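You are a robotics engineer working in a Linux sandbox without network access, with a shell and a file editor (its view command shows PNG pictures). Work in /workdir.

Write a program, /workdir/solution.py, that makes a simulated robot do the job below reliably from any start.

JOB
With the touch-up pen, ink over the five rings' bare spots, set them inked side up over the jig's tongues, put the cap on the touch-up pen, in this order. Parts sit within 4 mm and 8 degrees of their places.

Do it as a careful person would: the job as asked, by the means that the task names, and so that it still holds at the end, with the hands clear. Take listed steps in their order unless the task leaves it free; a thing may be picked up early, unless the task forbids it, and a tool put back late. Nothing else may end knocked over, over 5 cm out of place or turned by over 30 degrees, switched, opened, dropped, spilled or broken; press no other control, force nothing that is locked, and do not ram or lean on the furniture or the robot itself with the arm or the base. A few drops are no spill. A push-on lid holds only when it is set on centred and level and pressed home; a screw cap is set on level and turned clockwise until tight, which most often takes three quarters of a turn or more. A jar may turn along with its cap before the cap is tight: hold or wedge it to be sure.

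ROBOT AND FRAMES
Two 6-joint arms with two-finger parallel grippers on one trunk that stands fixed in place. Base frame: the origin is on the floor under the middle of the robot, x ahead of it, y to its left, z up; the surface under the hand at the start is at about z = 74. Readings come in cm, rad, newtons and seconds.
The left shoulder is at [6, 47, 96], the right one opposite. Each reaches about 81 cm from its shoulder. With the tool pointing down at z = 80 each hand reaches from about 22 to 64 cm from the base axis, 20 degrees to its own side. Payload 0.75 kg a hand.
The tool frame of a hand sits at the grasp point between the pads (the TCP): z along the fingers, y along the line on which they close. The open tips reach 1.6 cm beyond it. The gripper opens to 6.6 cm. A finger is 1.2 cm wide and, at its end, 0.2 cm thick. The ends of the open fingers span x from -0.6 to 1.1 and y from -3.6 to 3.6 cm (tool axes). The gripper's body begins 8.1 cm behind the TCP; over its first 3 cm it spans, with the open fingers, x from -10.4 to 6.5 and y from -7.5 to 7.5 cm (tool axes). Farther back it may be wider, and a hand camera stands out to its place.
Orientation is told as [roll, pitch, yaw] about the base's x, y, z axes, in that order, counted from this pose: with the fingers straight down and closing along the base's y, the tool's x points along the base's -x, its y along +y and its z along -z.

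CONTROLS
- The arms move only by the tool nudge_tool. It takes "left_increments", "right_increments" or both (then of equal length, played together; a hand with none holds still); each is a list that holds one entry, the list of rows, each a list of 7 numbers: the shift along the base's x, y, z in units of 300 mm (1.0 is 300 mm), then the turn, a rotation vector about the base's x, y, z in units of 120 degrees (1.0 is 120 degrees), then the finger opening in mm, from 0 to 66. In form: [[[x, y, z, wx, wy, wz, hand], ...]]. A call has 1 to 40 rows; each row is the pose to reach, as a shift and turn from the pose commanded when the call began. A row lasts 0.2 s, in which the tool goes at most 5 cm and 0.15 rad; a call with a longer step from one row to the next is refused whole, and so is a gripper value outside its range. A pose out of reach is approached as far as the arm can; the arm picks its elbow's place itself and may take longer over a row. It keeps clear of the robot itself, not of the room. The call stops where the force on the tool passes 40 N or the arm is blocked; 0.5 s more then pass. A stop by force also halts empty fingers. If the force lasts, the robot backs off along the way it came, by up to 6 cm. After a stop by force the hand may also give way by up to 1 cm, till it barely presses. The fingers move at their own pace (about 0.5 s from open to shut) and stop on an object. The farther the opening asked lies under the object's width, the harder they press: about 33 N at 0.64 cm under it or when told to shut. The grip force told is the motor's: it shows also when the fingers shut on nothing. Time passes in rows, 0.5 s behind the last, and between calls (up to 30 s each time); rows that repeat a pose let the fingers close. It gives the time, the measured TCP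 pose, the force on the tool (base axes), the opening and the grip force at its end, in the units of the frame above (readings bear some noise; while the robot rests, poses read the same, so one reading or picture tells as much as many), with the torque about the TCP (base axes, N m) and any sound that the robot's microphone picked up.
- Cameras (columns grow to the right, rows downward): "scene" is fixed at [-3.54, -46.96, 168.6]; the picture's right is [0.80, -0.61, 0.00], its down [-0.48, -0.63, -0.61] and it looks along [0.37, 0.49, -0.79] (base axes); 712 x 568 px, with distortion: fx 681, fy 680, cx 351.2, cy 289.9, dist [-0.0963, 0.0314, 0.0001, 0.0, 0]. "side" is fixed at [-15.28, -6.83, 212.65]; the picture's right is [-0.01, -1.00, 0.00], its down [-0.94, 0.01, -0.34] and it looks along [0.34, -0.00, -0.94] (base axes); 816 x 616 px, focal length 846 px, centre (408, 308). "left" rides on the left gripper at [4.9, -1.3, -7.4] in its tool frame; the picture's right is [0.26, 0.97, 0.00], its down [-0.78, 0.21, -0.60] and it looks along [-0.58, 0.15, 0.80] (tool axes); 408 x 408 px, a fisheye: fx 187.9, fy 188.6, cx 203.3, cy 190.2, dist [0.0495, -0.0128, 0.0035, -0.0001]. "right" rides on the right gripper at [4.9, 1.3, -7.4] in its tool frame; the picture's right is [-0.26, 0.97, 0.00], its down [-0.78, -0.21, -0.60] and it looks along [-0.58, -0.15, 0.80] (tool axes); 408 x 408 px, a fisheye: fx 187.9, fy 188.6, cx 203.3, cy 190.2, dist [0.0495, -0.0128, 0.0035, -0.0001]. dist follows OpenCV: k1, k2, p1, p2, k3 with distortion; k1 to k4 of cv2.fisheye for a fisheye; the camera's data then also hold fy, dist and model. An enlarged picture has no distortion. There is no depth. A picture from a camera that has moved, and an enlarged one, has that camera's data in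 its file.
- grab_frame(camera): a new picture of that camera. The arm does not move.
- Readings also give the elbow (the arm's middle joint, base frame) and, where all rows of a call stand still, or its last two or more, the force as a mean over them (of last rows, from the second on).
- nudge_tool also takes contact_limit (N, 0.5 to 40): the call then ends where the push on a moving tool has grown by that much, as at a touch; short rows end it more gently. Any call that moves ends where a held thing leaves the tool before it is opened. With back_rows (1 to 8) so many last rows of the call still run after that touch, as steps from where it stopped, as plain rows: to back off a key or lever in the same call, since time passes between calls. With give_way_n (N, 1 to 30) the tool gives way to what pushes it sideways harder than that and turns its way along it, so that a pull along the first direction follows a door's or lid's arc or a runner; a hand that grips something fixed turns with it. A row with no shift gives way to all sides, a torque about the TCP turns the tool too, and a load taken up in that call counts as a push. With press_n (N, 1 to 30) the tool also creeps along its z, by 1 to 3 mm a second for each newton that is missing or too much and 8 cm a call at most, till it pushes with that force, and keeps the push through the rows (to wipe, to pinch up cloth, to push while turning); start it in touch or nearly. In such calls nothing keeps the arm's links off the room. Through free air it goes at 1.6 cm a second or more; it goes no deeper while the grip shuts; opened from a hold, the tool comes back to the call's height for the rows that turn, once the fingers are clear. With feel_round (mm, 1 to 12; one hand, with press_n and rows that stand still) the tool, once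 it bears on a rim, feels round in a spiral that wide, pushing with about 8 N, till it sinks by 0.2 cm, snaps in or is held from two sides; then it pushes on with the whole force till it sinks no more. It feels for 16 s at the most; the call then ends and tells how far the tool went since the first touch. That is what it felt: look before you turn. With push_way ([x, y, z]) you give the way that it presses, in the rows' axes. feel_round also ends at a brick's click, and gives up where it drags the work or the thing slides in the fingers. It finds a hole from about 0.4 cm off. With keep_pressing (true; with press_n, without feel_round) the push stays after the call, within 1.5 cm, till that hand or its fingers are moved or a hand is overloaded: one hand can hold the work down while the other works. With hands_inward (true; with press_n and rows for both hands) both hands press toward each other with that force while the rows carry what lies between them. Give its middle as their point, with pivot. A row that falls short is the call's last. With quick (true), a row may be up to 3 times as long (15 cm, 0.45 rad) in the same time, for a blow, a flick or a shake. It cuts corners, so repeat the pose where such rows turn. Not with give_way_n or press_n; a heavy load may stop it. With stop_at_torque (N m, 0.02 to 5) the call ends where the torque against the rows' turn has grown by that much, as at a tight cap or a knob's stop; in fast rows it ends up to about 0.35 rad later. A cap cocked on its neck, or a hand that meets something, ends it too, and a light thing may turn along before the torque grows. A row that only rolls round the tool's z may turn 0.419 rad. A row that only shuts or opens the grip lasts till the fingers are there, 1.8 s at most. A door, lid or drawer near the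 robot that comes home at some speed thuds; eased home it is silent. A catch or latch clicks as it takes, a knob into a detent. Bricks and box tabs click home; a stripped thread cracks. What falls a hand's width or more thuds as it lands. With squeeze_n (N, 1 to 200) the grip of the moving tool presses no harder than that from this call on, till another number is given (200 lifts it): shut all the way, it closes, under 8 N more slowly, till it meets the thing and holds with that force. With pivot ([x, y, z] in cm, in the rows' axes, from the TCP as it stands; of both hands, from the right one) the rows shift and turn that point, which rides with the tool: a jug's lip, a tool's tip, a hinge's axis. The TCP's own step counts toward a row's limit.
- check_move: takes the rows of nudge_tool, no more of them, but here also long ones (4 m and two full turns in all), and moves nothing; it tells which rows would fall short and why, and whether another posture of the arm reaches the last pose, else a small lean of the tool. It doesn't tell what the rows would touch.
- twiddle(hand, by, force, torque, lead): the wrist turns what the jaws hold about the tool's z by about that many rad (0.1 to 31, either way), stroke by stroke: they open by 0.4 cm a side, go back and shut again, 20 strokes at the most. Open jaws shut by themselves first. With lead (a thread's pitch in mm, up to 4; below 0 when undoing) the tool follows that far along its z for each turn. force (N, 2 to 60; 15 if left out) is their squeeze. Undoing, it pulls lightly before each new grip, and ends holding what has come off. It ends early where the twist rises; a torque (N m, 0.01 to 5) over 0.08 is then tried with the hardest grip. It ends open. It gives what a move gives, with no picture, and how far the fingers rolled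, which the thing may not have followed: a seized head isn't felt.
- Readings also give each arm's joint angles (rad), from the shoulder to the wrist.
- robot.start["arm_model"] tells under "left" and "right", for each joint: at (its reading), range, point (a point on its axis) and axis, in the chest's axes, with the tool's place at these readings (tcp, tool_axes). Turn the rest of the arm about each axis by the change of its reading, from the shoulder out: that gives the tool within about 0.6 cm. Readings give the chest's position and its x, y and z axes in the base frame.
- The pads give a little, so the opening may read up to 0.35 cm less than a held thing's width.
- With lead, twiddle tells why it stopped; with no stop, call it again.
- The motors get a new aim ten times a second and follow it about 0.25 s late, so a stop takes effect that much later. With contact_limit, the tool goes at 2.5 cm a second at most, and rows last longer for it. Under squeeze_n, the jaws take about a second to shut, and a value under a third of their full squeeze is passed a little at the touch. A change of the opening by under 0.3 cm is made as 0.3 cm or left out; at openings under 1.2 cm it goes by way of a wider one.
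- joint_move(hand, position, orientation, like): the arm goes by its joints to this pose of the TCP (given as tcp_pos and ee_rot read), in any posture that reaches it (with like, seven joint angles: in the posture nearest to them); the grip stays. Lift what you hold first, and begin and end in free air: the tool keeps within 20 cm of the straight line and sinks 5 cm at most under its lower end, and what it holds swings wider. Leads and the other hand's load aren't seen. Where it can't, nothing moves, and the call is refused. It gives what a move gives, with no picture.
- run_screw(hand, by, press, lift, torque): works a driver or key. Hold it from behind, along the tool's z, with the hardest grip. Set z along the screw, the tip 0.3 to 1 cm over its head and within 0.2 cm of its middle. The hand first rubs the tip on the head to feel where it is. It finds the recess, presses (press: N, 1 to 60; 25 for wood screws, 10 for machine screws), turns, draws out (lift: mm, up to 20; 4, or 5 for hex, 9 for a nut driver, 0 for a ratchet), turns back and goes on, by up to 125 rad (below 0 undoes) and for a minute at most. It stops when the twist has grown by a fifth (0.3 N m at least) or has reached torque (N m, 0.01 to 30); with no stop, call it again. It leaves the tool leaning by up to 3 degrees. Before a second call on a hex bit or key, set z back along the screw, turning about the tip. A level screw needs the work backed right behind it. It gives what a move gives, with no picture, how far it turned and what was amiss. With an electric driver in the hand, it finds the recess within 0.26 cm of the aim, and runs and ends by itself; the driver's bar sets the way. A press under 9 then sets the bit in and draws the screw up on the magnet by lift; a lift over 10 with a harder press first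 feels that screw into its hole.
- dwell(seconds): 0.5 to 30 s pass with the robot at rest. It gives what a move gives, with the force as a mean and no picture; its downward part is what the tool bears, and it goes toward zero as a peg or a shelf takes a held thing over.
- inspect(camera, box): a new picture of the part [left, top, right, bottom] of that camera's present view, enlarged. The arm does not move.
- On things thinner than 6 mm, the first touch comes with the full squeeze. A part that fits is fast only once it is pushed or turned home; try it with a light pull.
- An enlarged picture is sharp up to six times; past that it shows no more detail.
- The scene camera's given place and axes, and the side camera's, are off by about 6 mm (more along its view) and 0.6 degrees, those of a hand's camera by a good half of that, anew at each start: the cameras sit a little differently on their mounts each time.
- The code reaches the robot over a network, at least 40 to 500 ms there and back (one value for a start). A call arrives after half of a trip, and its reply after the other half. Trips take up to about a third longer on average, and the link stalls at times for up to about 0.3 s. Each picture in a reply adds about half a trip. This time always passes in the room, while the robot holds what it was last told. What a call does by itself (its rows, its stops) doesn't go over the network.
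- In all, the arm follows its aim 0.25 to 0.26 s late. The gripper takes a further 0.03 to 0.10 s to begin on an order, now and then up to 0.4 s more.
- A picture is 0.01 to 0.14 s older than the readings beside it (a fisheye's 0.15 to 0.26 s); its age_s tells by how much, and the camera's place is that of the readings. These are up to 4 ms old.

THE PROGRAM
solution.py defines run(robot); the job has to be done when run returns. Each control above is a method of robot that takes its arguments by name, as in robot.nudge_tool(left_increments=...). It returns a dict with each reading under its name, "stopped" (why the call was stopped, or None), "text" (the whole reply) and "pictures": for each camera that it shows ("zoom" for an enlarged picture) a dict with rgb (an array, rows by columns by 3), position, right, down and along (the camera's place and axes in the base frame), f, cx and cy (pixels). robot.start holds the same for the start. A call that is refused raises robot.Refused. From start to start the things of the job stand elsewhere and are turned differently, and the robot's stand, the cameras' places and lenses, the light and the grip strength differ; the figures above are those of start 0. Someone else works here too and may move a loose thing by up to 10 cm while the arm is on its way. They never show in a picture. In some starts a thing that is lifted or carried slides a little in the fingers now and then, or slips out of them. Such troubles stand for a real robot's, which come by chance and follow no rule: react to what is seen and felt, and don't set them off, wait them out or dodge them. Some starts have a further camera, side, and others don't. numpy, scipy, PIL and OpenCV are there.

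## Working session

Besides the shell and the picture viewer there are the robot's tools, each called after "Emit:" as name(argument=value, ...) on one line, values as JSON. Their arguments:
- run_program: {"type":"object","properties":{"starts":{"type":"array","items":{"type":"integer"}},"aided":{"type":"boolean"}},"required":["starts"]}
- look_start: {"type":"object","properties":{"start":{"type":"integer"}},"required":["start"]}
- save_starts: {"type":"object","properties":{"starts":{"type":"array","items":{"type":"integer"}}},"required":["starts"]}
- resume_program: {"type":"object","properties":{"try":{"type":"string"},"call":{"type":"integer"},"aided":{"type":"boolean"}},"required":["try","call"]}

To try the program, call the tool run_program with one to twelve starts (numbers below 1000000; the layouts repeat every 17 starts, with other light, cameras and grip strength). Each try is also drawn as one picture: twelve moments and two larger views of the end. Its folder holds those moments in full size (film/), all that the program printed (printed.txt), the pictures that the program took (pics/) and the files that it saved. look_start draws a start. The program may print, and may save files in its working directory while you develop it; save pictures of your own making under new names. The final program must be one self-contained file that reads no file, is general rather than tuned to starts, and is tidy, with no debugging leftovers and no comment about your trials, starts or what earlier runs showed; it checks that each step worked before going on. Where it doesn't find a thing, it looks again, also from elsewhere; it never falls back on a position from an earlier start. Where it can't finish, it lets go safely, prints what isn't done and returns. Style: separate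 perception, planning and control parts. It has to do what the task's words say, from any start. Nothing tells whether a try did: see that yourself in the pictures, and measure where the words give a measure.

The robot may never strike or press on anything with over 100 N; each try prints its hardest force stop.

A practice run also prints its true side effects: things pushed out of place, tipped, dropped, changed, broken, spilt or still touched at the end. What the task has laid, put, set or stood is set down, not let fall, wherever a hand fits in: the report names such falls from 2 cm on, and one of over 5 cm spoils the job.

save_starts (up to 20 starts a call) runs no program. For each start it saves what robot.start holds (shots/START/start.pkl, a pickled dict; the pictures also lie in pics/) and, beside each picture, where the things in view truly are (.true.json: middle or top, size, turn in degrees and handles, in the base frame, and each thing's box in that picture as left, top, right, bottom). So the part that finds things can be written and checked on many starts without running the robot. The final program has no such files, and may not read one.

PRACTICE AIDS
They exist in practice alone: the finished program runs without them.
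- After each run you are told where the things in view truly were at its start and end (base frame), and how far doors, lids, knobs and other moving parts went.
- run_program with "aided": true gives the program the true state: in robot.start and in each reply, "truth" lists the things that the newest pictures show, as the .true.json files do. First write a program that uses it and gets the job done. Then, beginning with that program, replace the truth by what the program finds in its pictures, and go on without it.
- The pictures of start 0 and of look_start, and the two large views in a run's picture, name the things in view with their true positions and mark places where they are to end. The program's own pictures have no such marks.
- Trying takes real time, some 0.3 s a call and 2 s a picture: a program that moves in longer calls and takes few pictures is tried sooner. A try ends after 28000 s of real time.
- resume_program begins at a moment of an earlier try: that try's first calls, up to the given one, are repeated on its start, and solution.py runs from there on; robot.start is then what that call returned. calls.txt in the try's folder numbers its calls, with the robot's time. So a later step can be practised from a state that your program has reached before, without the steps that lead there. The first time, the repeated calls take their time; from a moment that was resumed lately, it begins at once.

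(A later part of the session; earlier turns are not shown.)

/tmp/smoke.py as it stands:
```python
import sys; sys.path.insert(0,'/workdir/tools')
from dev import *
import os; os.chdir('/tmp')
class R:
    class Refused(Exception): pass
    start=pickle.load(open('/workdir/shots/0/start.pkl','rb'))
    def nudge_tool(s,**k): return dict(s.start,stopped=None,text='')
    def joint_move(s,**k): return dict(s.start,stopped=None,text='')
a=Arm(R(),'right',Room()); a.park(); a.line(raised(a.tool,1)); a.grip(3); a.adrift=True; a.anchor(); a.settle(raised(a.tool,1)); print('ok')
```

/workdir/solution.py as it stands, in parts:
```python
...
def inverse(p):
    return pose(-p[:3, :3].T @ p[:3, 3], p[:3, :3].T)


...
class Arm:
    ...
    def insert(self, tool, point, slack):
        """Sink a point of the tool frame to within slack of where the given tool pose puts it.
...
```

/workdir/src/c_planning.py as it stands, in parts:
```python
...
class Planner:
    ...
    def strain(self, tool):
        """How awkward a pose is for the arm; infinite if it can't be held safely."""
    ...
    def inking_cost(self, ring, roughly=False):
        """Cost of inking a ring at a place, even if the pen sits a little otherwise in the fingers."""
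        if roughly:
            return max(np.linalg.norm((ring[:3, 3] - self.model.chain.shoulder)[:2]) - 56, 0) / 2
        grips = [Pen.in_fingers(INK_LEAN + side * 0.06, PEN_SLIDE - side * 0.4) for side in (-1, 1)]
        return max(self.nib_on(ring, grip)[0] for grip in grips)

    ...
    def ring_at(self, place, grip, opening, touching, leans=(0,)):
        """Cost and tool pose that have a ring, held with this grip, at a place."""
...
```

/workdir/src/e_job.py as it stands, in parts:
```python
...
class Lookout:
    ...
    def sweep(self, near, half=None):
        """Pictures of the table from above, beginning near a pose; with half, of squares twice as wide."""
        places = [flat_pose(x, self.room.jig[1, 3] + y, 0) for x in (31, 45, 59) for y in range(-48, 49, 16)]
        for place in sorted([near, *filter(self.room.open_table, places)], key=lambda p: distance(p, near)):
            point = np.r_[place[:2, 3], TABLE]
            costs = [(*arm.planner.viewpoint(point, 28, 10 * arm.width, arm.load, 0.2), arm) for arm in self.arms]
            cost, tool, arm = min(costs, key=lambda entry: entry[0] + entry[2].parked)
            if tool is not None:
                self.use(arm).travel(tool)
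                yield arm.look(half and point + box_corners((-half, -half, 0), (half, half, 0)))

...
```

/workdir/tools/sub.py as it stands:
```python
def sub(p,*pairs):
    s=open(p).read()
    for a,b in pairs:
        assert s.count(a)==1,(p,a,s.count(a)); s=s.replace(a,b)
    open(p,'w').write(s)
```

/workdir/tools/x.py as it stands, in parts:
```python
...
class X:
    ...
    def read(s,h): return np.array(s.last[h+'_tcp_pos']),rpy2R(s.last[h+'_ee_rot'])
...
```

```bash
cd /workdir; sed -n 1,330p solution.py
```

```text
"""Ink five rings, set them over the drying jig's tongues, cap the pen.

Lengths are in cm and angles in rad; poses are 4 x 4 matrices. The parts below are
geometry, perception, planning, control and the job itself.
"""
import contextlib
import copy
import itertools
from dataclasses import dataclass, field

import cv2
import numpy as np
from scipy.ndimage import gaussian_filter, gaussian_filter1d, map_coordinates
from scipy.optimize import least_squares, linear_sum_assignment
from scipy.spatial.transform import Rotation

# ======================================================================================
# Geometry
# ======================================================================================

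TABLE = 74.0
UP = np.array([0.0, 0.0, 1.0])
JOINTS = [0, 1, 3, 4, 5, 6]
LEVERS = np.array([60, 60, 45, 28, 28, 26])
HANDS = ("left", "right")
WORK_AREA = np.array([(17.0, -56.0), (76.0, 62.0)])


def unit(v):
    return v / (np.linalg.norm(v, axis=-1, keepdims=True) + 1e-12)


def wrap(angle):
    return (angle + np.pi) % (2 * np.pi) - np.pi


def rot_y(a):
    c, s = np.cos(a), np.sin(a)
    return np.array([[c, 0, s], [0, 1, 0], [-s, 0, c]])


def rot_z(a):
    c, s = np.cos(a), np.sin(a)
    return np.array([[c, -s, 0], [s, c, 0], [0, 0, 1]])


def turn(vector):
    return cv2.Rodrigues(np.array(vector, float))[0]


def turn_vector(matrix):
    return Rotation.from_matrix(matrix).as_rotvec()


def pose(position=(0, 0, 0), axes=np.eye(3)):
    out = np.eye(4)
    out[:3, :3], out[:3, 3] = axes, position
    return out


def flat_pose(x, y, yaw, z=TABLE):
    return pose((x, y, z), rot_z(yaw))


def levelled(p):
    return flat_pose(*p[:2, 3], yaw_of(p), p[2, 3])


def inverse(p):
    return pose(-p[:3, :3].T @ p[:3, 3], p[:3, :3].T)


def apply(p, points):
    return np.asarray(points, float) @ p[:3, :3].T + p[:3, 3]


def shifted(p, shift):
    return pose(p[:3, 3] + shift, p[:3, :3])


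def raised(p, height):
    return shifted(p, height * UP)


def nudged(p, step):
    """The pose shifted by step[:3] and turned about its own origin by step[3:]."""
    return pose(p[:3, 3] + step[:3], turn(step[3:]) @ p[:3, :3])


def difference(a, b):
    """The step for which nudged(b, step) is a."""
    return np.r_[a[:3, 3] - b[:3, 3], turn_vector(a[:3, :3] @ b[:3, :3].T)]


def yaw_of(p):
    return np.arctan2(p[1, 0], p[0, 0])


def distance(a, b):
    """Level distance between two poses."""
    return np.linalg.norm(a[:2, 3] - b[:2, 3])


def box_corners(low, high):
    return np.array(list(itertools.product(*zip(low, high))), float)


def in_work_area(point):
    return bool(np.all((point[:2] > WORK_AREA[0]) & (point[:2] < WORK_AREA[1])))


def tool_axes(yaw, tilt):
    """Fingers down, leaning by tilt toward the heading yaw, away from the camera."""
    return rot_z(yaw) @ rot_y(np.pi - tilt)


class Chain:
    """Kinematics of one arm, as its motors read it."""

    def __init__(self, model, chest):
        points = np.array(model["point"], float)[JOINTS] + chest
        mirror = np.sign(model["axis"][0][2])
        self.signs = np.array([mirror, 1, 1, mirror, 1, mirror])
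        at = self.angles(model["at"])
        upper = points[2] - points[1]
        self.limits = np.sort(np.array(model["range"])[JOINTS] * self.signs[:, None])
        self.shoulder = points[1]
        self.upper = np.linalg.norm(upper)
        self.fore = np.linalg.norm(points[4] - points[2])
        self.hand = np.linalg.norm(np.array(model["tcp"]) + chest - points[4])
        self.bend = np.arctan2((rot_z(-at[0]) @ upper)[0], upper[2]) - at[1]

    def angles(self, readings):
        return np.array(readings, float)[JOINTS] * self.signs

    def links(self, q):
        """Elbow, wrist and tool pose."""
        waist = rot_z(q[0])
        fore = waist @ rot_y(q[1] + q[2])
        axes = fore @ rot_z(q[3]) @ rot_y(q[4]) @ rot_z(q[5])
        elbow = self.shoulder + self.upper * (waist @ rot_y(q[1] + self.bend))[:, 2]
        wrist = elbow + self.fore * fore[:, 2]
        return elbow, wrist, pose(wrist + self.hand * axes[:, 2], axes)

    def forward(self, q):
        return self.links(q)[2]

    def solve(self, tool):
        """Joint angles with the elbow up and the wrist bent down, or None."""
        reach = tool[:3, 3] - self.hand * tool[:3, 2] - self.shoulder
        span = np.linalg.norm(reach)
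        cosine = (span**2 - self.upper**2 - self.fore**2) / (2 * self.upper * self.fore)
        if abs(cosine) >= 1:
            return None
        fold = np.arccos(cosine)
        waist = np.arctan2(reach[1], reach[0])
        lead = np.arctan2(self.fore * np.sin(fold), self.upper + self.fore * cosine)
        upper = np.arccos(reach[2] / span) - lead
        m = (rot_z(waist) @ rot_y(upper + fold)).T @ tool[:3, :3]
        return np.array([waist, upper - self.bend, fold + self.bend,
                         np.arctan2(m[1, 2], m[0, 2]), np.arccos(np.clip(m[2, 2], -1, 1)),
                         np.arctan2(m[2, 1], -m[2, 0])])


class Calibration:
    """Where the tool and its camera truly are at given joint readings.

    The unknowns are the joints' zero errors, the shoulder's place, the camera's mount and the
    place of the jig. They are fitted to sightings of the jig, which is screwed down.
    """

    SPREAD = np.r_[0.025, 0.01, 0.01, [0.06] * 3, [1.2] * 3, [0.4] * 3, [0.006] * 3, 20, 20, 1]
    NOISE = np.diag(np.r_[0.05, 0.05, 0.06, 0.003, 0.003, 0.002] ** 2)

    def __init__(self, chain, mount):
        self.chain, self.given_mount = chain, mount
        self.reset(None)

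    def reset(self, jig):
        """Start afresh; a given jig stays where it is and so ties this arm to the other."""
        self.sightings, self.tips = [], None
        self.first_jig = jig
        self.spread = self.SPREAD * np.r_[[1] * 15, [1 if jig is None else 1e-4] * 3]
        self.adopt(np.zeros(18))

    def adopt(self, values):
        self.values = values
        self.mount = nudged(self.given_mount, values[9:15])

    @property
    def jig(self):
        return nudged(self.first_jig, np.r_[self.values[15:17], 0, 0, 0, self.values[17]])

    def tool(self, q):
        return shifted(self.chain.forward(q + self.values[:6]), self.values[6:9])

    def camera(self, q):
        return self.tool(q) @ self.mount

    def solve(self, tool):
        q = self.chain.solve(shifted(tool, -self.values[6:9]))
        return None if q is None else q - self.values[:6]

    def learn_jig(self, q, seen, covariance):
        """Add a sighting of the jig, made with the present values."""
        if self.first_jig is None:
            self.first_jig = flat_pose(*seen[:2, 3], yaw_of(seen))
        weight = np.linalg.inv(np.linalg.cholesky(covariance + self.NOISE))
        self.sightings.append((q, inverse(self.camera(q)) @ seen, weight))
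        self.refit()

    def learn_tips(self, point, seen):
        """Add where a point of the tool frame was seen, in that frame, with the present values."""
        self.tips = point, apply(inverse(self.mount), seen)
        self.refit()

    def refit(self):
        def residuals(values):
            self.adopt(values)
            parts = [w @ difference(self.camera(q) @ local, self.jig) for q, local, w in self.sightings]
            if self.tips:
                parts.append((apply(self.mount, self.tips[1]) - self.tips[0]) / 0.01)
            return np.concatenate(parts + [values / self.spread])

        self.adopt(least_squares(residuals, self.values, x_scale=self.spread, loss="soft_l1",
                                 f_scale=2.0, max_nfev=20, ftol=1e-4).x)


# ======================================================================================
# Perception
# ======================================================================================

def given_camera(picture):
    """The camera's pose as the robot reads it."""
    axes = np.array([picture[name] for name in ("right", "down", "along")], float).T
    return pose(picture["position"], Rotation.from_matrix(axes).as_matrix())


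def finger_corners(opening, side, margin=0.0):
    """Corners of a hull round one finger, in the tool frame."""
    slices = ((1.6 + margin, -0.3, 0.8, 0.2), (-3.3, -1.1, 3.0, 2.4), (-6.5, -1.3, 3.2, 2.6))
    return np.array([(x, side * (opening / 2 + y), z) for z, low, high, thick in slices
                     for x in (low - margin, high + margin) for y in (-margin, thick + margin)])


class View:
    """A hand camera's picture, whole or enlarged, and the pose it was taken from."""

    def __init__(self, picture, q, tool, mount, opening):
        self.rgb = picture["rgb"].astype(np.float32)
        self.grey = self.rgb.mean(2)
        self.focal = np.array([picture["f"], picture.get("fy", picture["f"])])
        self.centre = np.array([picture["cx"], picture["cy"]])
        self.fisheye = np.array(picture["dist"]) if picture.get("model") == "fisheye" else None
        self.q, self.tool, self.mount, self.opening = q, tool, mount, opening
        self.camera = tool @ mount
        self.clear = self.inside_lens()
        for side in (-1, 1):
            tip, middle, root = apply(tool, finger_corners(opening, side, 0.12)).reshape(3, 4, 3)
            slices = np.r_[np.linspace(tip, middle, 5), [root]]
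            for pair in zip(slices, slices[1:]):
                self.clear[self.cover(np.concatenate(pair))] = 0

    @property
    def eye(self):
        return self.camera[:3, 3]

    def seen_from(self, tool, mount=None):
        """The same picture with another idea of where it was taken."""
        view = copy.copy(self)
        view.tool, view.mount = tool, self.mount if mount is None else mount
        view.camera = tool @ view.mount
        return view

    def without(self, *hulls):
        """The same picture with the hulls of some sets of points left out."""
        view = copy.copy(self)
        for corners in hulls:
            view.clear = view.clear * ~self.cover(corners)
        return view

    def project(self, points):
        local = (np.asarray(points, float) - self.eye) @ self.camera[:3, :3]
        if self.fisheye is None:
            return local[..., :2] / np.maximum(local[..., 2:], 0.1) * self.focal + self.centre
        off = np.linalg.norm(local[..., :2], axis=-1)
        angle = np.minimum(np.arctan2(off, local[..., 2]), 1.7)
        radius = angle * np.polyval(np.r_[self.fisheye[::-1], 1], angle**2)
        return local[..., :2] * (radius / (off + 1e-9))[..., None] * self.focal + self.centre

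    def rays(self, pixels):
        xy = (np.asarray(pixels, float) - self.centre) / self.focal
        depth = np.ones(xy.shape[:-1] + (1,))
        if self.fisheye is not None:
            angle = radius = np.linalg.norm(xy, axis=-1, keepdims=True) + 1e-9
            for _ in range(6):
                angle = radius / np.polyval(np.r_[self.fisheye[::-1], 1], angle**2)
            xy, depth = xy * np.sin(angle) / radius, np.cos(angle)
        return unit(np.concatenate([xy, depth], -1)) @ self.camera[:3, :3].T

    def on_level(self, pixels, height):
        rays = self.rays(pixels)
        return self.eye + rays * (height - self.eye[2]) / np.minimum(rays[..., 2:], -1e-3)

    def cover(self, corners):
        """Which pixels the hull of some points covers."""
        mix = np.linspace(0, 1, 5)[:, None, None, None]
        pixels = self.project(mix * corners[:, None] + (1 - mix) * corners).reshape(-1, 2)
        hull = cv2.convexHull(np.clip(pixels, -4000, 4000).astype(np.int32))
        return cv2.fillConvexPoly(np.zeros(self.grey.shape, np.uint8), hull, 1) > 0

    def inside_lens(self):
        """1 where the picture shows neither the lens's rim nor the gripper's body."""
        mask = np.pad(np.ones(np.array(self.grey.shape) - 6, np.uint8), 3)
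        if self.fisheye is not None:
            v, u = np.indices(mask.shape)
            across, down = (u - self.centre[0]) / self.focal[0], (v - self.centre[1]) / self.focal[1]
            mask[(np.hypot(across, down) > 1.08) | (down > 0.7)] = 0
        return mask

    def sample(self, image, pixels, order=1):
        return map_coordinates(image, [pixels[..., 1] - 0.5, pixels[..., 0] - 0.5],
                               order=order, mode="nearest")

    def shows(self, points):
        return self.sample(self.clear, self.project(points), 0) > 0

    def warp(self, image, points):
        """The image at a grid of points in the room."""
        pixels = np.clip(self.project(points) - 0.5, -9999, 9999).astype(np.float32)
```

```bash
cd /workdir; sed -n 380,388p src/c_planning.py; python - <<'E'
import ast,re
src=open('solution.py').read(); t=ast.parse(src)
names=set()
for n in ast.walk(t):
    if isinstance(n,(ast.FunctionDef,ast.ClassDef)): names.add(n.name)
    if isinstance(n,(ast.Module,ast.ClassDef)):
        for b in n.body:
            if isinstance(b,(ast.Assign,ast.AnnAssign)):
                for x in ast.walk(b):
                    if isinstance(x,ast.Name) and isinstance(x.ctx,ast.Store): names.add(x.id)
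    if isinstance(n,ast.Attribute) and isinstance(n.ctx,ast.Store): names.add(n.attr)
    if isinstance(n,(ast.Import,ast.ImportFrom)):
        for a in n.names: names.add(a.asname or a.name)
loads=set()
for n in ast.walk(t):
    if isinstance(n,ast.Name) and isinstance(n.ctx,ast.Load): loads.add(n.id)
    if isinstance(n,ast.Attribute) and isinstance(n.ctx,ast.Load): loads.add(n.attr)
print(sorted(names-loads))
# unused locals / args
for f in ast.walk(t):
    if isinstance(f,ast.FunctionDef):
        st={x.id for x in ast.walk(f) if isinstance(x,ast.Name) and isinstance(x.ctx,ast.Store)}|{a.arg for a in f.args.args}
        ld={x.id for x in ast.walk(f) if isinstance(x,ast.Name) and isinstance(x.ctx,ast.Load)}
        u=st-ld-{'_','self','cls'}
        if u: print(f.name,u)
E
grep -n "truth\|print(" solution.py
```

```text
            return shunned + self.ring_costs(raised(ring.pose, 0.6), ("row", ring))
        return shunned + self.ring_costs(ring.pose, ("table", ring))

    def turning_costs(self, place, ring, roughly=False):
        """The cost of each turning grip on a ring at a place."""
        return [self.strain(place @ inverse(grip)) if roughly else self.ring_at(place, grip, opening, ("table", ring))[0]
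                for grip, opening in self.TURNING_GRIPS]

    def toppling(self, ring, grip):
['__init__', 'run']
outline {'width'}
outline {'width'}
outline {'width'}
sweep {'cost'}
outline {'width', 'eye'}
2669:                print(f"Trying again: {trouble}.")
2688:                print(f"While clearing up: {trouble}.")
2695:        print("Not done: " + ", ".join(undone) + "." if undone else "Done.")
```

```bash
cd /workdir; sed -n 1502,1822p solution.py
```

```text
# ======================================================================================
# Control
# ======================================================================================

class Trouble(Exception):
    """A step did not work."""


# A fit whose numbers break down is tried again like any other trouble.
SETBACKS = (Trouble, ArithmeticError, ValueError)


class Arm:
    """One arm: friction-compensated moves, the gripper and the hand camera."""

    OPEN = 66.0
    COUNT = 0.0015
    PECKS = np.array([rot_z(2.4 * k) @ (0.075 * np.sqrt(k), 0, 0) for k in range(6)])

    def __init__(self, robot, hand, room):
        start = robot.start
        self.robot, self.hand = robot, hand
        self.chain = Chain(start["arm_model"][hand], np.array(start["chest position"], float))
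        self.heard = ""
        self.note(start)
        self.lens = start["pictures"][hand]
        self.model = Calibration(self.chain, inverse(self.read_pose) @ given_camera(self.lens))
        self.commanded, self.aim = self.read_pose, self.q
        self.heading = np.zeros(6)
        self.lag_error = np.zeros(6)
        self.opening = self.OPEN
        self.planner = Planner(room, self.model)
        self.side = 1 if hand == "left" else -1
        self.load = None
        self.parked = self.calibrated = False
        self.adrift = True

    def note(self, reply):
        def get(name):
            return np.array(reply[f"{self.hand}_{name}"], float)

        self.readings = get("joint angles")
        self.q, self.pictured = self.chain.angles(self.readings), None
        self.width = float(get("gripper_width"))
        self.force = get("wrist_force")
        self.heard += str(reply.get("heard", ""))
        axes = Rotation.from_euler("xyz", get("ee_rot")).as_matrix() @ tool_axes(0, 0)
        self.read_pose = pose(get("tcp_pos"), axes)

    def note_creep(self, picture):
        """Follow the joints' creep from picture to picture; these tell a pose but no angles."""
        now = self.chain.solve(given_camera(picture) @ inverse(self.model.given_mount))
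        if now is not None and self.pictured is not None:
            self.q = self.q + wrap(now - self.pictured)
        self.pictured = now

    @property
    def tool(self):
        return self.model.tool(self.q)

    def lag(self, q, heading):
        """Reading minus command of each joint after a move in the given directions."""
        wrist = self.chain.links(q)[1]
        stretch = np.linalg.norm((wrist - self.chain.shoulder)[:2]) / 60
        rising = np.array([-2.5, 7 * stretch - 1, -2, -3, -4.5, -3.5])
        falling = np.array([2.5, 15 + 35 * stretch, 13, 3, 5.5, 3.5])
        return (rising + falling + heading * (rising - falling)) / 2000 + self.lag_error

    def send(self, aims):
        """Play joint aims as rows; raises Trouble if the arm is stopped on the way."""
        poses, last, self.parked = [], self.aim, False
        for aim in aims:
            step = difference(self.chain.forward(aim), self.chain.forward(last))
            count = int(max(np.linalg.norm(step[:3]) / 4.4, np.linalg.norm(step[3:]) / 0.13)) + 1
            poses += [self.chain.forward(q) for q in np.linspace(last, aim, count + 1)[1:]]
            last = aim
        while poses:
            steps = [difference(p, self.commanded) for p in poses[:40]]
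            steps = list(itertools.takewhile(lambda s: np.linalg.norm(s[3:]) < 1.4, steps))
            rows = [[*(s[:3] / 30).tolist(), *(s[3:] / np.radians(120)).tolist(), self.opening]
                    for s in steps]
            try:
                reply = self.robot.nudge_tool(**{f"{self.hand}_increments": [rows]})
            except self.robot.Refused as refusal:
                self.aim = self.chain.solve(self.commanded)
                raise Trouble(f"a move of the {self.hand} arm was refused: {refusal}") from None
            self.note(reply)
            if reply["stopped"]:
                self.commanded, self.aim, self.heading, self.adrift = self.read_pose, self.q, np.zeros(6), True
                raise Trouble(f"the {self.hand} arm was stopped: {reply['stopped']}")
            if "out of reach" in reply["text"]:
                self.aim, self.heading, self.adrift = self.q - self.lag(self.q, 0), np.zeros(6), True
                self.commanded = self.chain.forward(self.aim)
                raise Trouble(f"the {self.hand} arm fell short of a pose")
            self.commanded, poses = poses[len(rows) - 1], poses[len(rows):]
        self.aim = last

    def anchor(self):
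        """Tell the robot the commanded pose outright; at the start and after a stop it is only guessed."""
        if self.adrift:
            angles = Rotation.from_matrix(self.commanded[:3, :3] @ tool_axes(0, 0).T).as_euler("xyz")
            with contextlib.suppress(self.robot.Refused):
                self.note(self.robot.joint_move(hand=self.hand, position=self.commanded[:3, 3].tolist(),
                                                orientation=angles.tolist(), like=self.readings.tolist()))
                self.adrift, self.heading, self.lag_error = False, np.zeros(6), np.zeros(6)

    def follow(self, path, hold=0):
        """Move so that the joints read the path's angles, one entry a row."""
        aims, start = [], self.q
        anchor, heading = self.q, self.heading
        lag = np.where(heading == 0, self.lag(self.q, 0), self.q - self.aim)
        for q in path:
            moving = np.abs(q - anchor) > 0.8 * self.COUNT
            turned = moving & (np.sign(q - anchor) != heading)
            heading = np.where(moving, np.sign(q - anchor), heading)
            expected, trust = self.lag(q, heading), 0.005 * ~turned * (np.abs(q - start) < 0.06)
            lag = np.where(moving, np.clip(lag, expected - trust, expected + trust), lag)
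            anchor = np.where(moving, q, anchor)
            aim = q - lag
            aim[2] = max(aim[2], self.chain.bend + 0.08)
            aims.append(aim)
        self.send(aims + aims[-1:] * hold)
        self.heading = heading
        moved = (self.q - start) * heading > 1.5 * self.COUNT
        stuck = (path[-1] - self.q) * heading > self.COUNT
        error = np.clip(self.q - self.aim - self.lag(self.q, heading), -0.015, 0.015)
        self.lag_error += 0.5 * error * (moved | stuck)

    def angles_for(self, tool):
        q = self.model.solve(tool)
        if q is None:
            raise Trouble(f"a pose is out of the {self.hand} arm's reach")
        return q

    def glide(self, waypoints, pace=3.0, hold=0):
        """Move by joints through the waypoints, easing in and out; pace is in cm a row."""
        points = np.array([self.q] + list(waypoints))
        lengths = np.abs(np.diff(points, axis=0) * LEVERS).max(1) + 1e-6
        marks = np.r_[0, np.cumsum(lengths)]
        count = int(np.ceil(marks[-1] / pace))
        speed = np.minimum(np.minimum(np.arange(count + 2), np.arange(count + 2)[::-1]) + 1, 3)
        gone = np.cumsum(speed) / speed.sum() * marks[-1]
        self.follow(np.stack([np.interp(gone, marks, column) for column in points.T], 1), hold)

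    def line(self, tool, pace=1.5):
        """Move the tool in a straight line."""
        now = self.tool
        step = difference(tool, now)
        count = int(np.linalg.norm(step[:3])) + 1
        self.glide([self.angles_for(nudged(now, step * k / count)) for k in range(1, count + 1)], pace)

    def travel(self, tool):
        """Go to a pose by a way that keeps clear of everything known."""
        way = None if tool is None else self.planner.route(self.q, self.angles_for(tool), 10 * self.width, self.load)
        if way is None:
            raise Trouble(f"the {self.hand} arm has no clear way")
        self.glide(way, hold=1)

    def rise(self):
        """Go up till the fingers and their load are clear, and inward if the reach asks for it."""
        height = self.planner.headroom(self.tool, self.load)
        q = self.planner.lifted(self.tool, self.tool[2, 3] + height)
        if height > 0.2 and q is not None:
            self.line(self.model.tool(q), 0.9)

    def park(self):
        if not self.parked:
            ahead = 29 if self.load is None else self.planner.room.jig[0, 3] + Room.FRONT_EDGE + 10
            self.travel(pose((ahead, 52 * self.side, 104), tool_axes(0.2 * self.side, 0)))
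            self.parked = True

    def inch(self, point, shift, twist=0.0, upright=False):
        """Move a point of the tool frame by a few mm, and turn the tool a little about the vertical.

        The elbow rests, unless the tool is to sink without tilting, and the shoulder rises only if
        the shift does: their dead bands are wide. A joint that turns round crosses most of its
        dead band at once.
        """
        here = self.tool @ pose(point)
        nearby = [self.model.tool(self.q + 1e-4 * e) @ pose(point) for e in np.eye(6)]
        slopes = np.stack([difference(there, here) for there in nearby], 1) / 1e-4
        sinking = np.linalg.solve(slopes, np.eye(6)[2] * shift[2]) if upright else np.zeros(6)
        for ease, axes in (([0.5, 1, 0, 1, 1, 0], 3), ([0.5, 0, 0, 1, 1, 0], 2)):
            step = sinking + ease * (np.linalg.pinv(slopes[:axes] * ease) @ (shift - slopes[:3] @ sinking)[:axes])
            if step[1] >= 0 or shift[2] > 0:
                break
        if twist:
            step[5] = (twist - slopes[5] @ step) / slopes[5, 5]
        step /= max(1, np.abs(step).max() / 0.04)
        heading = np.where(np.abs(step) > 0.3 * self.COUNT, np.sign(step), self.heading)
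        band = self.lag(self.q, -1) - self.lag(self.q, 1)
        self.send([self.aim + step + 0.35 * band * (heading - self.heading)])
        self.heading = heading

    def settle(self, tool, tolerance=0.06, point=(0, 0, 0), height=0.15, twist=0.02, tries=14):
        """Correct until a point of the tool frame is where the given tool pose puts it."""
        for _ in range(tries):
            miss = apply(tool, point) - apply(self.tool, point)
            askew = difference(tool, self.tool)[3:]
            miss[2] *= abs(miss[2]) > height
            if np.linalg.norm(miss) > 0.6 or np.linalg.norm(askew) > 0.04:
                goal = self.angles_for(tool)
                self.follow([np.where(np.abs(goal - self.q) > 2 * self.COUNT, goal, self.q)])
            elif np.linalg.norm(miss) > tolerance or abs(askew[2]) > twist:
                self.inch(point, 0.7 * miss, 0.7 * askew[2] * (abs(askew[2]) > twist / 2))
            else:
                return True
        return False

    def lower(self, point, goal, firm, step=0.12, upright=False):
        """Lower a point of the tool frame toward a goal, steering it; True if firm newtons hold it up first.

        The force is counted from what the joints' friction reads while the tool sinks freely.
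        """
        free = [self.force[2] if self.heading[1] > 0 else self.force[2] + 5]
        for _ in range(60):
            before = apply(self.tool, point)
            miss = goal - before
            if miss[2] > -0.03:
                return False
            depth = np.clip(-miss[2], 0.06, step)
            self.inch(point, np.r_[0.6 * miss[:2] * (np.linalg.norm(miss[:2]) > 0.04), -depth], upright=upright)
            push = self.force[2] - max(np.median(free[-7:]), 1.0)
            if before[2] - apply(self.tool, point)[2] > 0.6 * depth and push < 2 * firm:
                free.append(self.force[2])
            elif push > firm:
                break
        return True

    def ease(self):
        """Take the push off what the tool bears on, without lifting it."""
        self.inch(Fingers.TIPS, 0.05 * UP)

    def pinch(self, tool, width):
        """Set the fingertips on the table as the given pose has them, and shut them on something so wide."""
        tips, opening = apply(tool, Fingers.TIPS), self.opening
        self.settle(raised(tool, 0.7), 0.12, Fingers.TIPS, 0.3, 0.04)
        self.lower(Fingers.TIPS, tips - 0.4 * UP, 2.0)
        if apply(self.tool, Fingers.TIPS)[2] > tips[2] + 0.35:
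            raise Trouble("the fingers did not get down to the table")
        self.ease()
        self.grip(0, 5)
        if abs(self.width - width) > 0.55:
            self.grip(opening)
            raise Trouble("the fingers did not get hold")

    def insert(self, tool, point, slack):
        """Sink a point of the tool frame to within slack of where the given tool pose puts it.

        Where an edge holds it up, it rubs, or else lifts and tries again a little aside. False if
        none of that helps.
        """
        for aside in self.PECKS:
            goal = apply(tool, point) + aside
            if aside.any():
                self.line(raised(shifted(tool, aside), apply(self.tool, point)[2] - goal[2] + 0.6))
            for rubs in range(3):
                self.lower(point, goal - min(slack, 0.3) * UP, 3.0, 0.14, True)
                if apply(self.tool, point)[2] < goal[2] + slack:
                    return True
                if rubs == 2 or not self.rub(point, goal):
                    break
        return False

    def rub(self, point, middle):
        """Slide a point of the tool frame, which bears on an edge, across a middle and back; True once it gives."""
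        start, push = apply(self.tool, point), self.force[2]
        outward = unit(-self.tool[:3, 0] * (1, 1, 0))
        for side in np.array([-1, 1]) * (np.sign((start - middle) @ outward) or 1):
            for _ in range(4):
                miss = (middle + 0.2 * side * outward - apply(self.tool, point)) * (1, 1, 0)
                if side * (miss @ outward) < 0.05:
                    break
                self.inch(point, miss * min(0.7, 0.15 / np.linalg.norm(miss)))
                if self.force[2] < push / 2 or apply(self.tool, point)[2] < start[2] - 0.15:
                    return True
        return False

    def press(self, force):
        """Push straight down until something snaps in or the force is read; then ease off.

        It steers against the joints' give.
        """
        goal, rest = self.tool, self.aim
        for _ in range(30):
            snapped = "snap" in self.heard
            step = 0.8 * difference(goal, self.tool)
            step[2] = -0.12
            self.send([self.aim + self.angles_for(nudged(self.tool, step)) - self.q] * 3)
            if snapped or self.force[2] > force:
                break
        self.send(np.linspace(self.aim, rest, 6)[1:])

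    def grip(self, opening, rows=3):
        self.opening = float(np.clip(opening, 0, self.OPEN))
        self.send([self.aim] * rows)

    def wait(self, seconds):
        self.note(self.robot.dwell(seconds=seconds))

    def view_of(self, picture):
        return View(picture, self.q, self.tool, self.model.mount, self.width)

    def look(self, points=None, margin=6):
        """A new picture: the whole view, or one enlarged round the given points."""
        if points is None:
            reply = self.robot.grab_frame(camera=self.hand)
            picture = reply["pictures"][self.hand]
        else:
            pixels = self.view_of(self.lens).project(points)
            size = self.lens["rgb"].shape[0]
            half = np.clip(np.ptp(pixels, axis=0).max() / 2 + margin, 30, size / 2 - 1)
            middle = np.clip((pixels.min(0) + pixels.max(0)) / 2, half, size - half)
            box = [int(round(v)) for v in (*(middle - half), *(middle + half))]
            reply = self.robot.inspect(camera=self.hand, box=box)
            picture = reply["pictures"]["zoom"]
        self.note_creep(picture)
        return self.view_of(picture)


# ======================================================================================
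```

```bash
cd /workdir; python - <<'E'
import sys; sys.path.insert(0,'tools')
from sub import sub
sub('src/c_planning.py',('''        return [self.strain(place @ inverse(grip)) if roughly else self.ring_at(place, grip, opening, ("table", ring))[0]
                for grip, opening in self.TURNING_GRIPS]
''','''        if roughly:
            return [self.strain(place @ inverse(grip)) for grip, _ in self.TURNING_GRIPS]
        return [self.ring_at(place, grip, opening, ("table", ring))[0] for grip, opening in self.TURNING_GRIPS]
'''))
sub('src/e_job.py',('            cost, tool, arm = min(costs, key=lambda entry: entry[0] + entry[2].parked)','            _, tool, arm = min(costs, key=lambda entry: entry[0] + entry[2].parked)'))
E
python /tmp/smoke.py; python tools/build.py final; awk 'length>120' solution.py; cp solution.py /tmp/final_066.py; md5sum solution.py
```

```text
ok
2704 lines
9bd66ddb1668519061f10e6117299c73  solution.py
```

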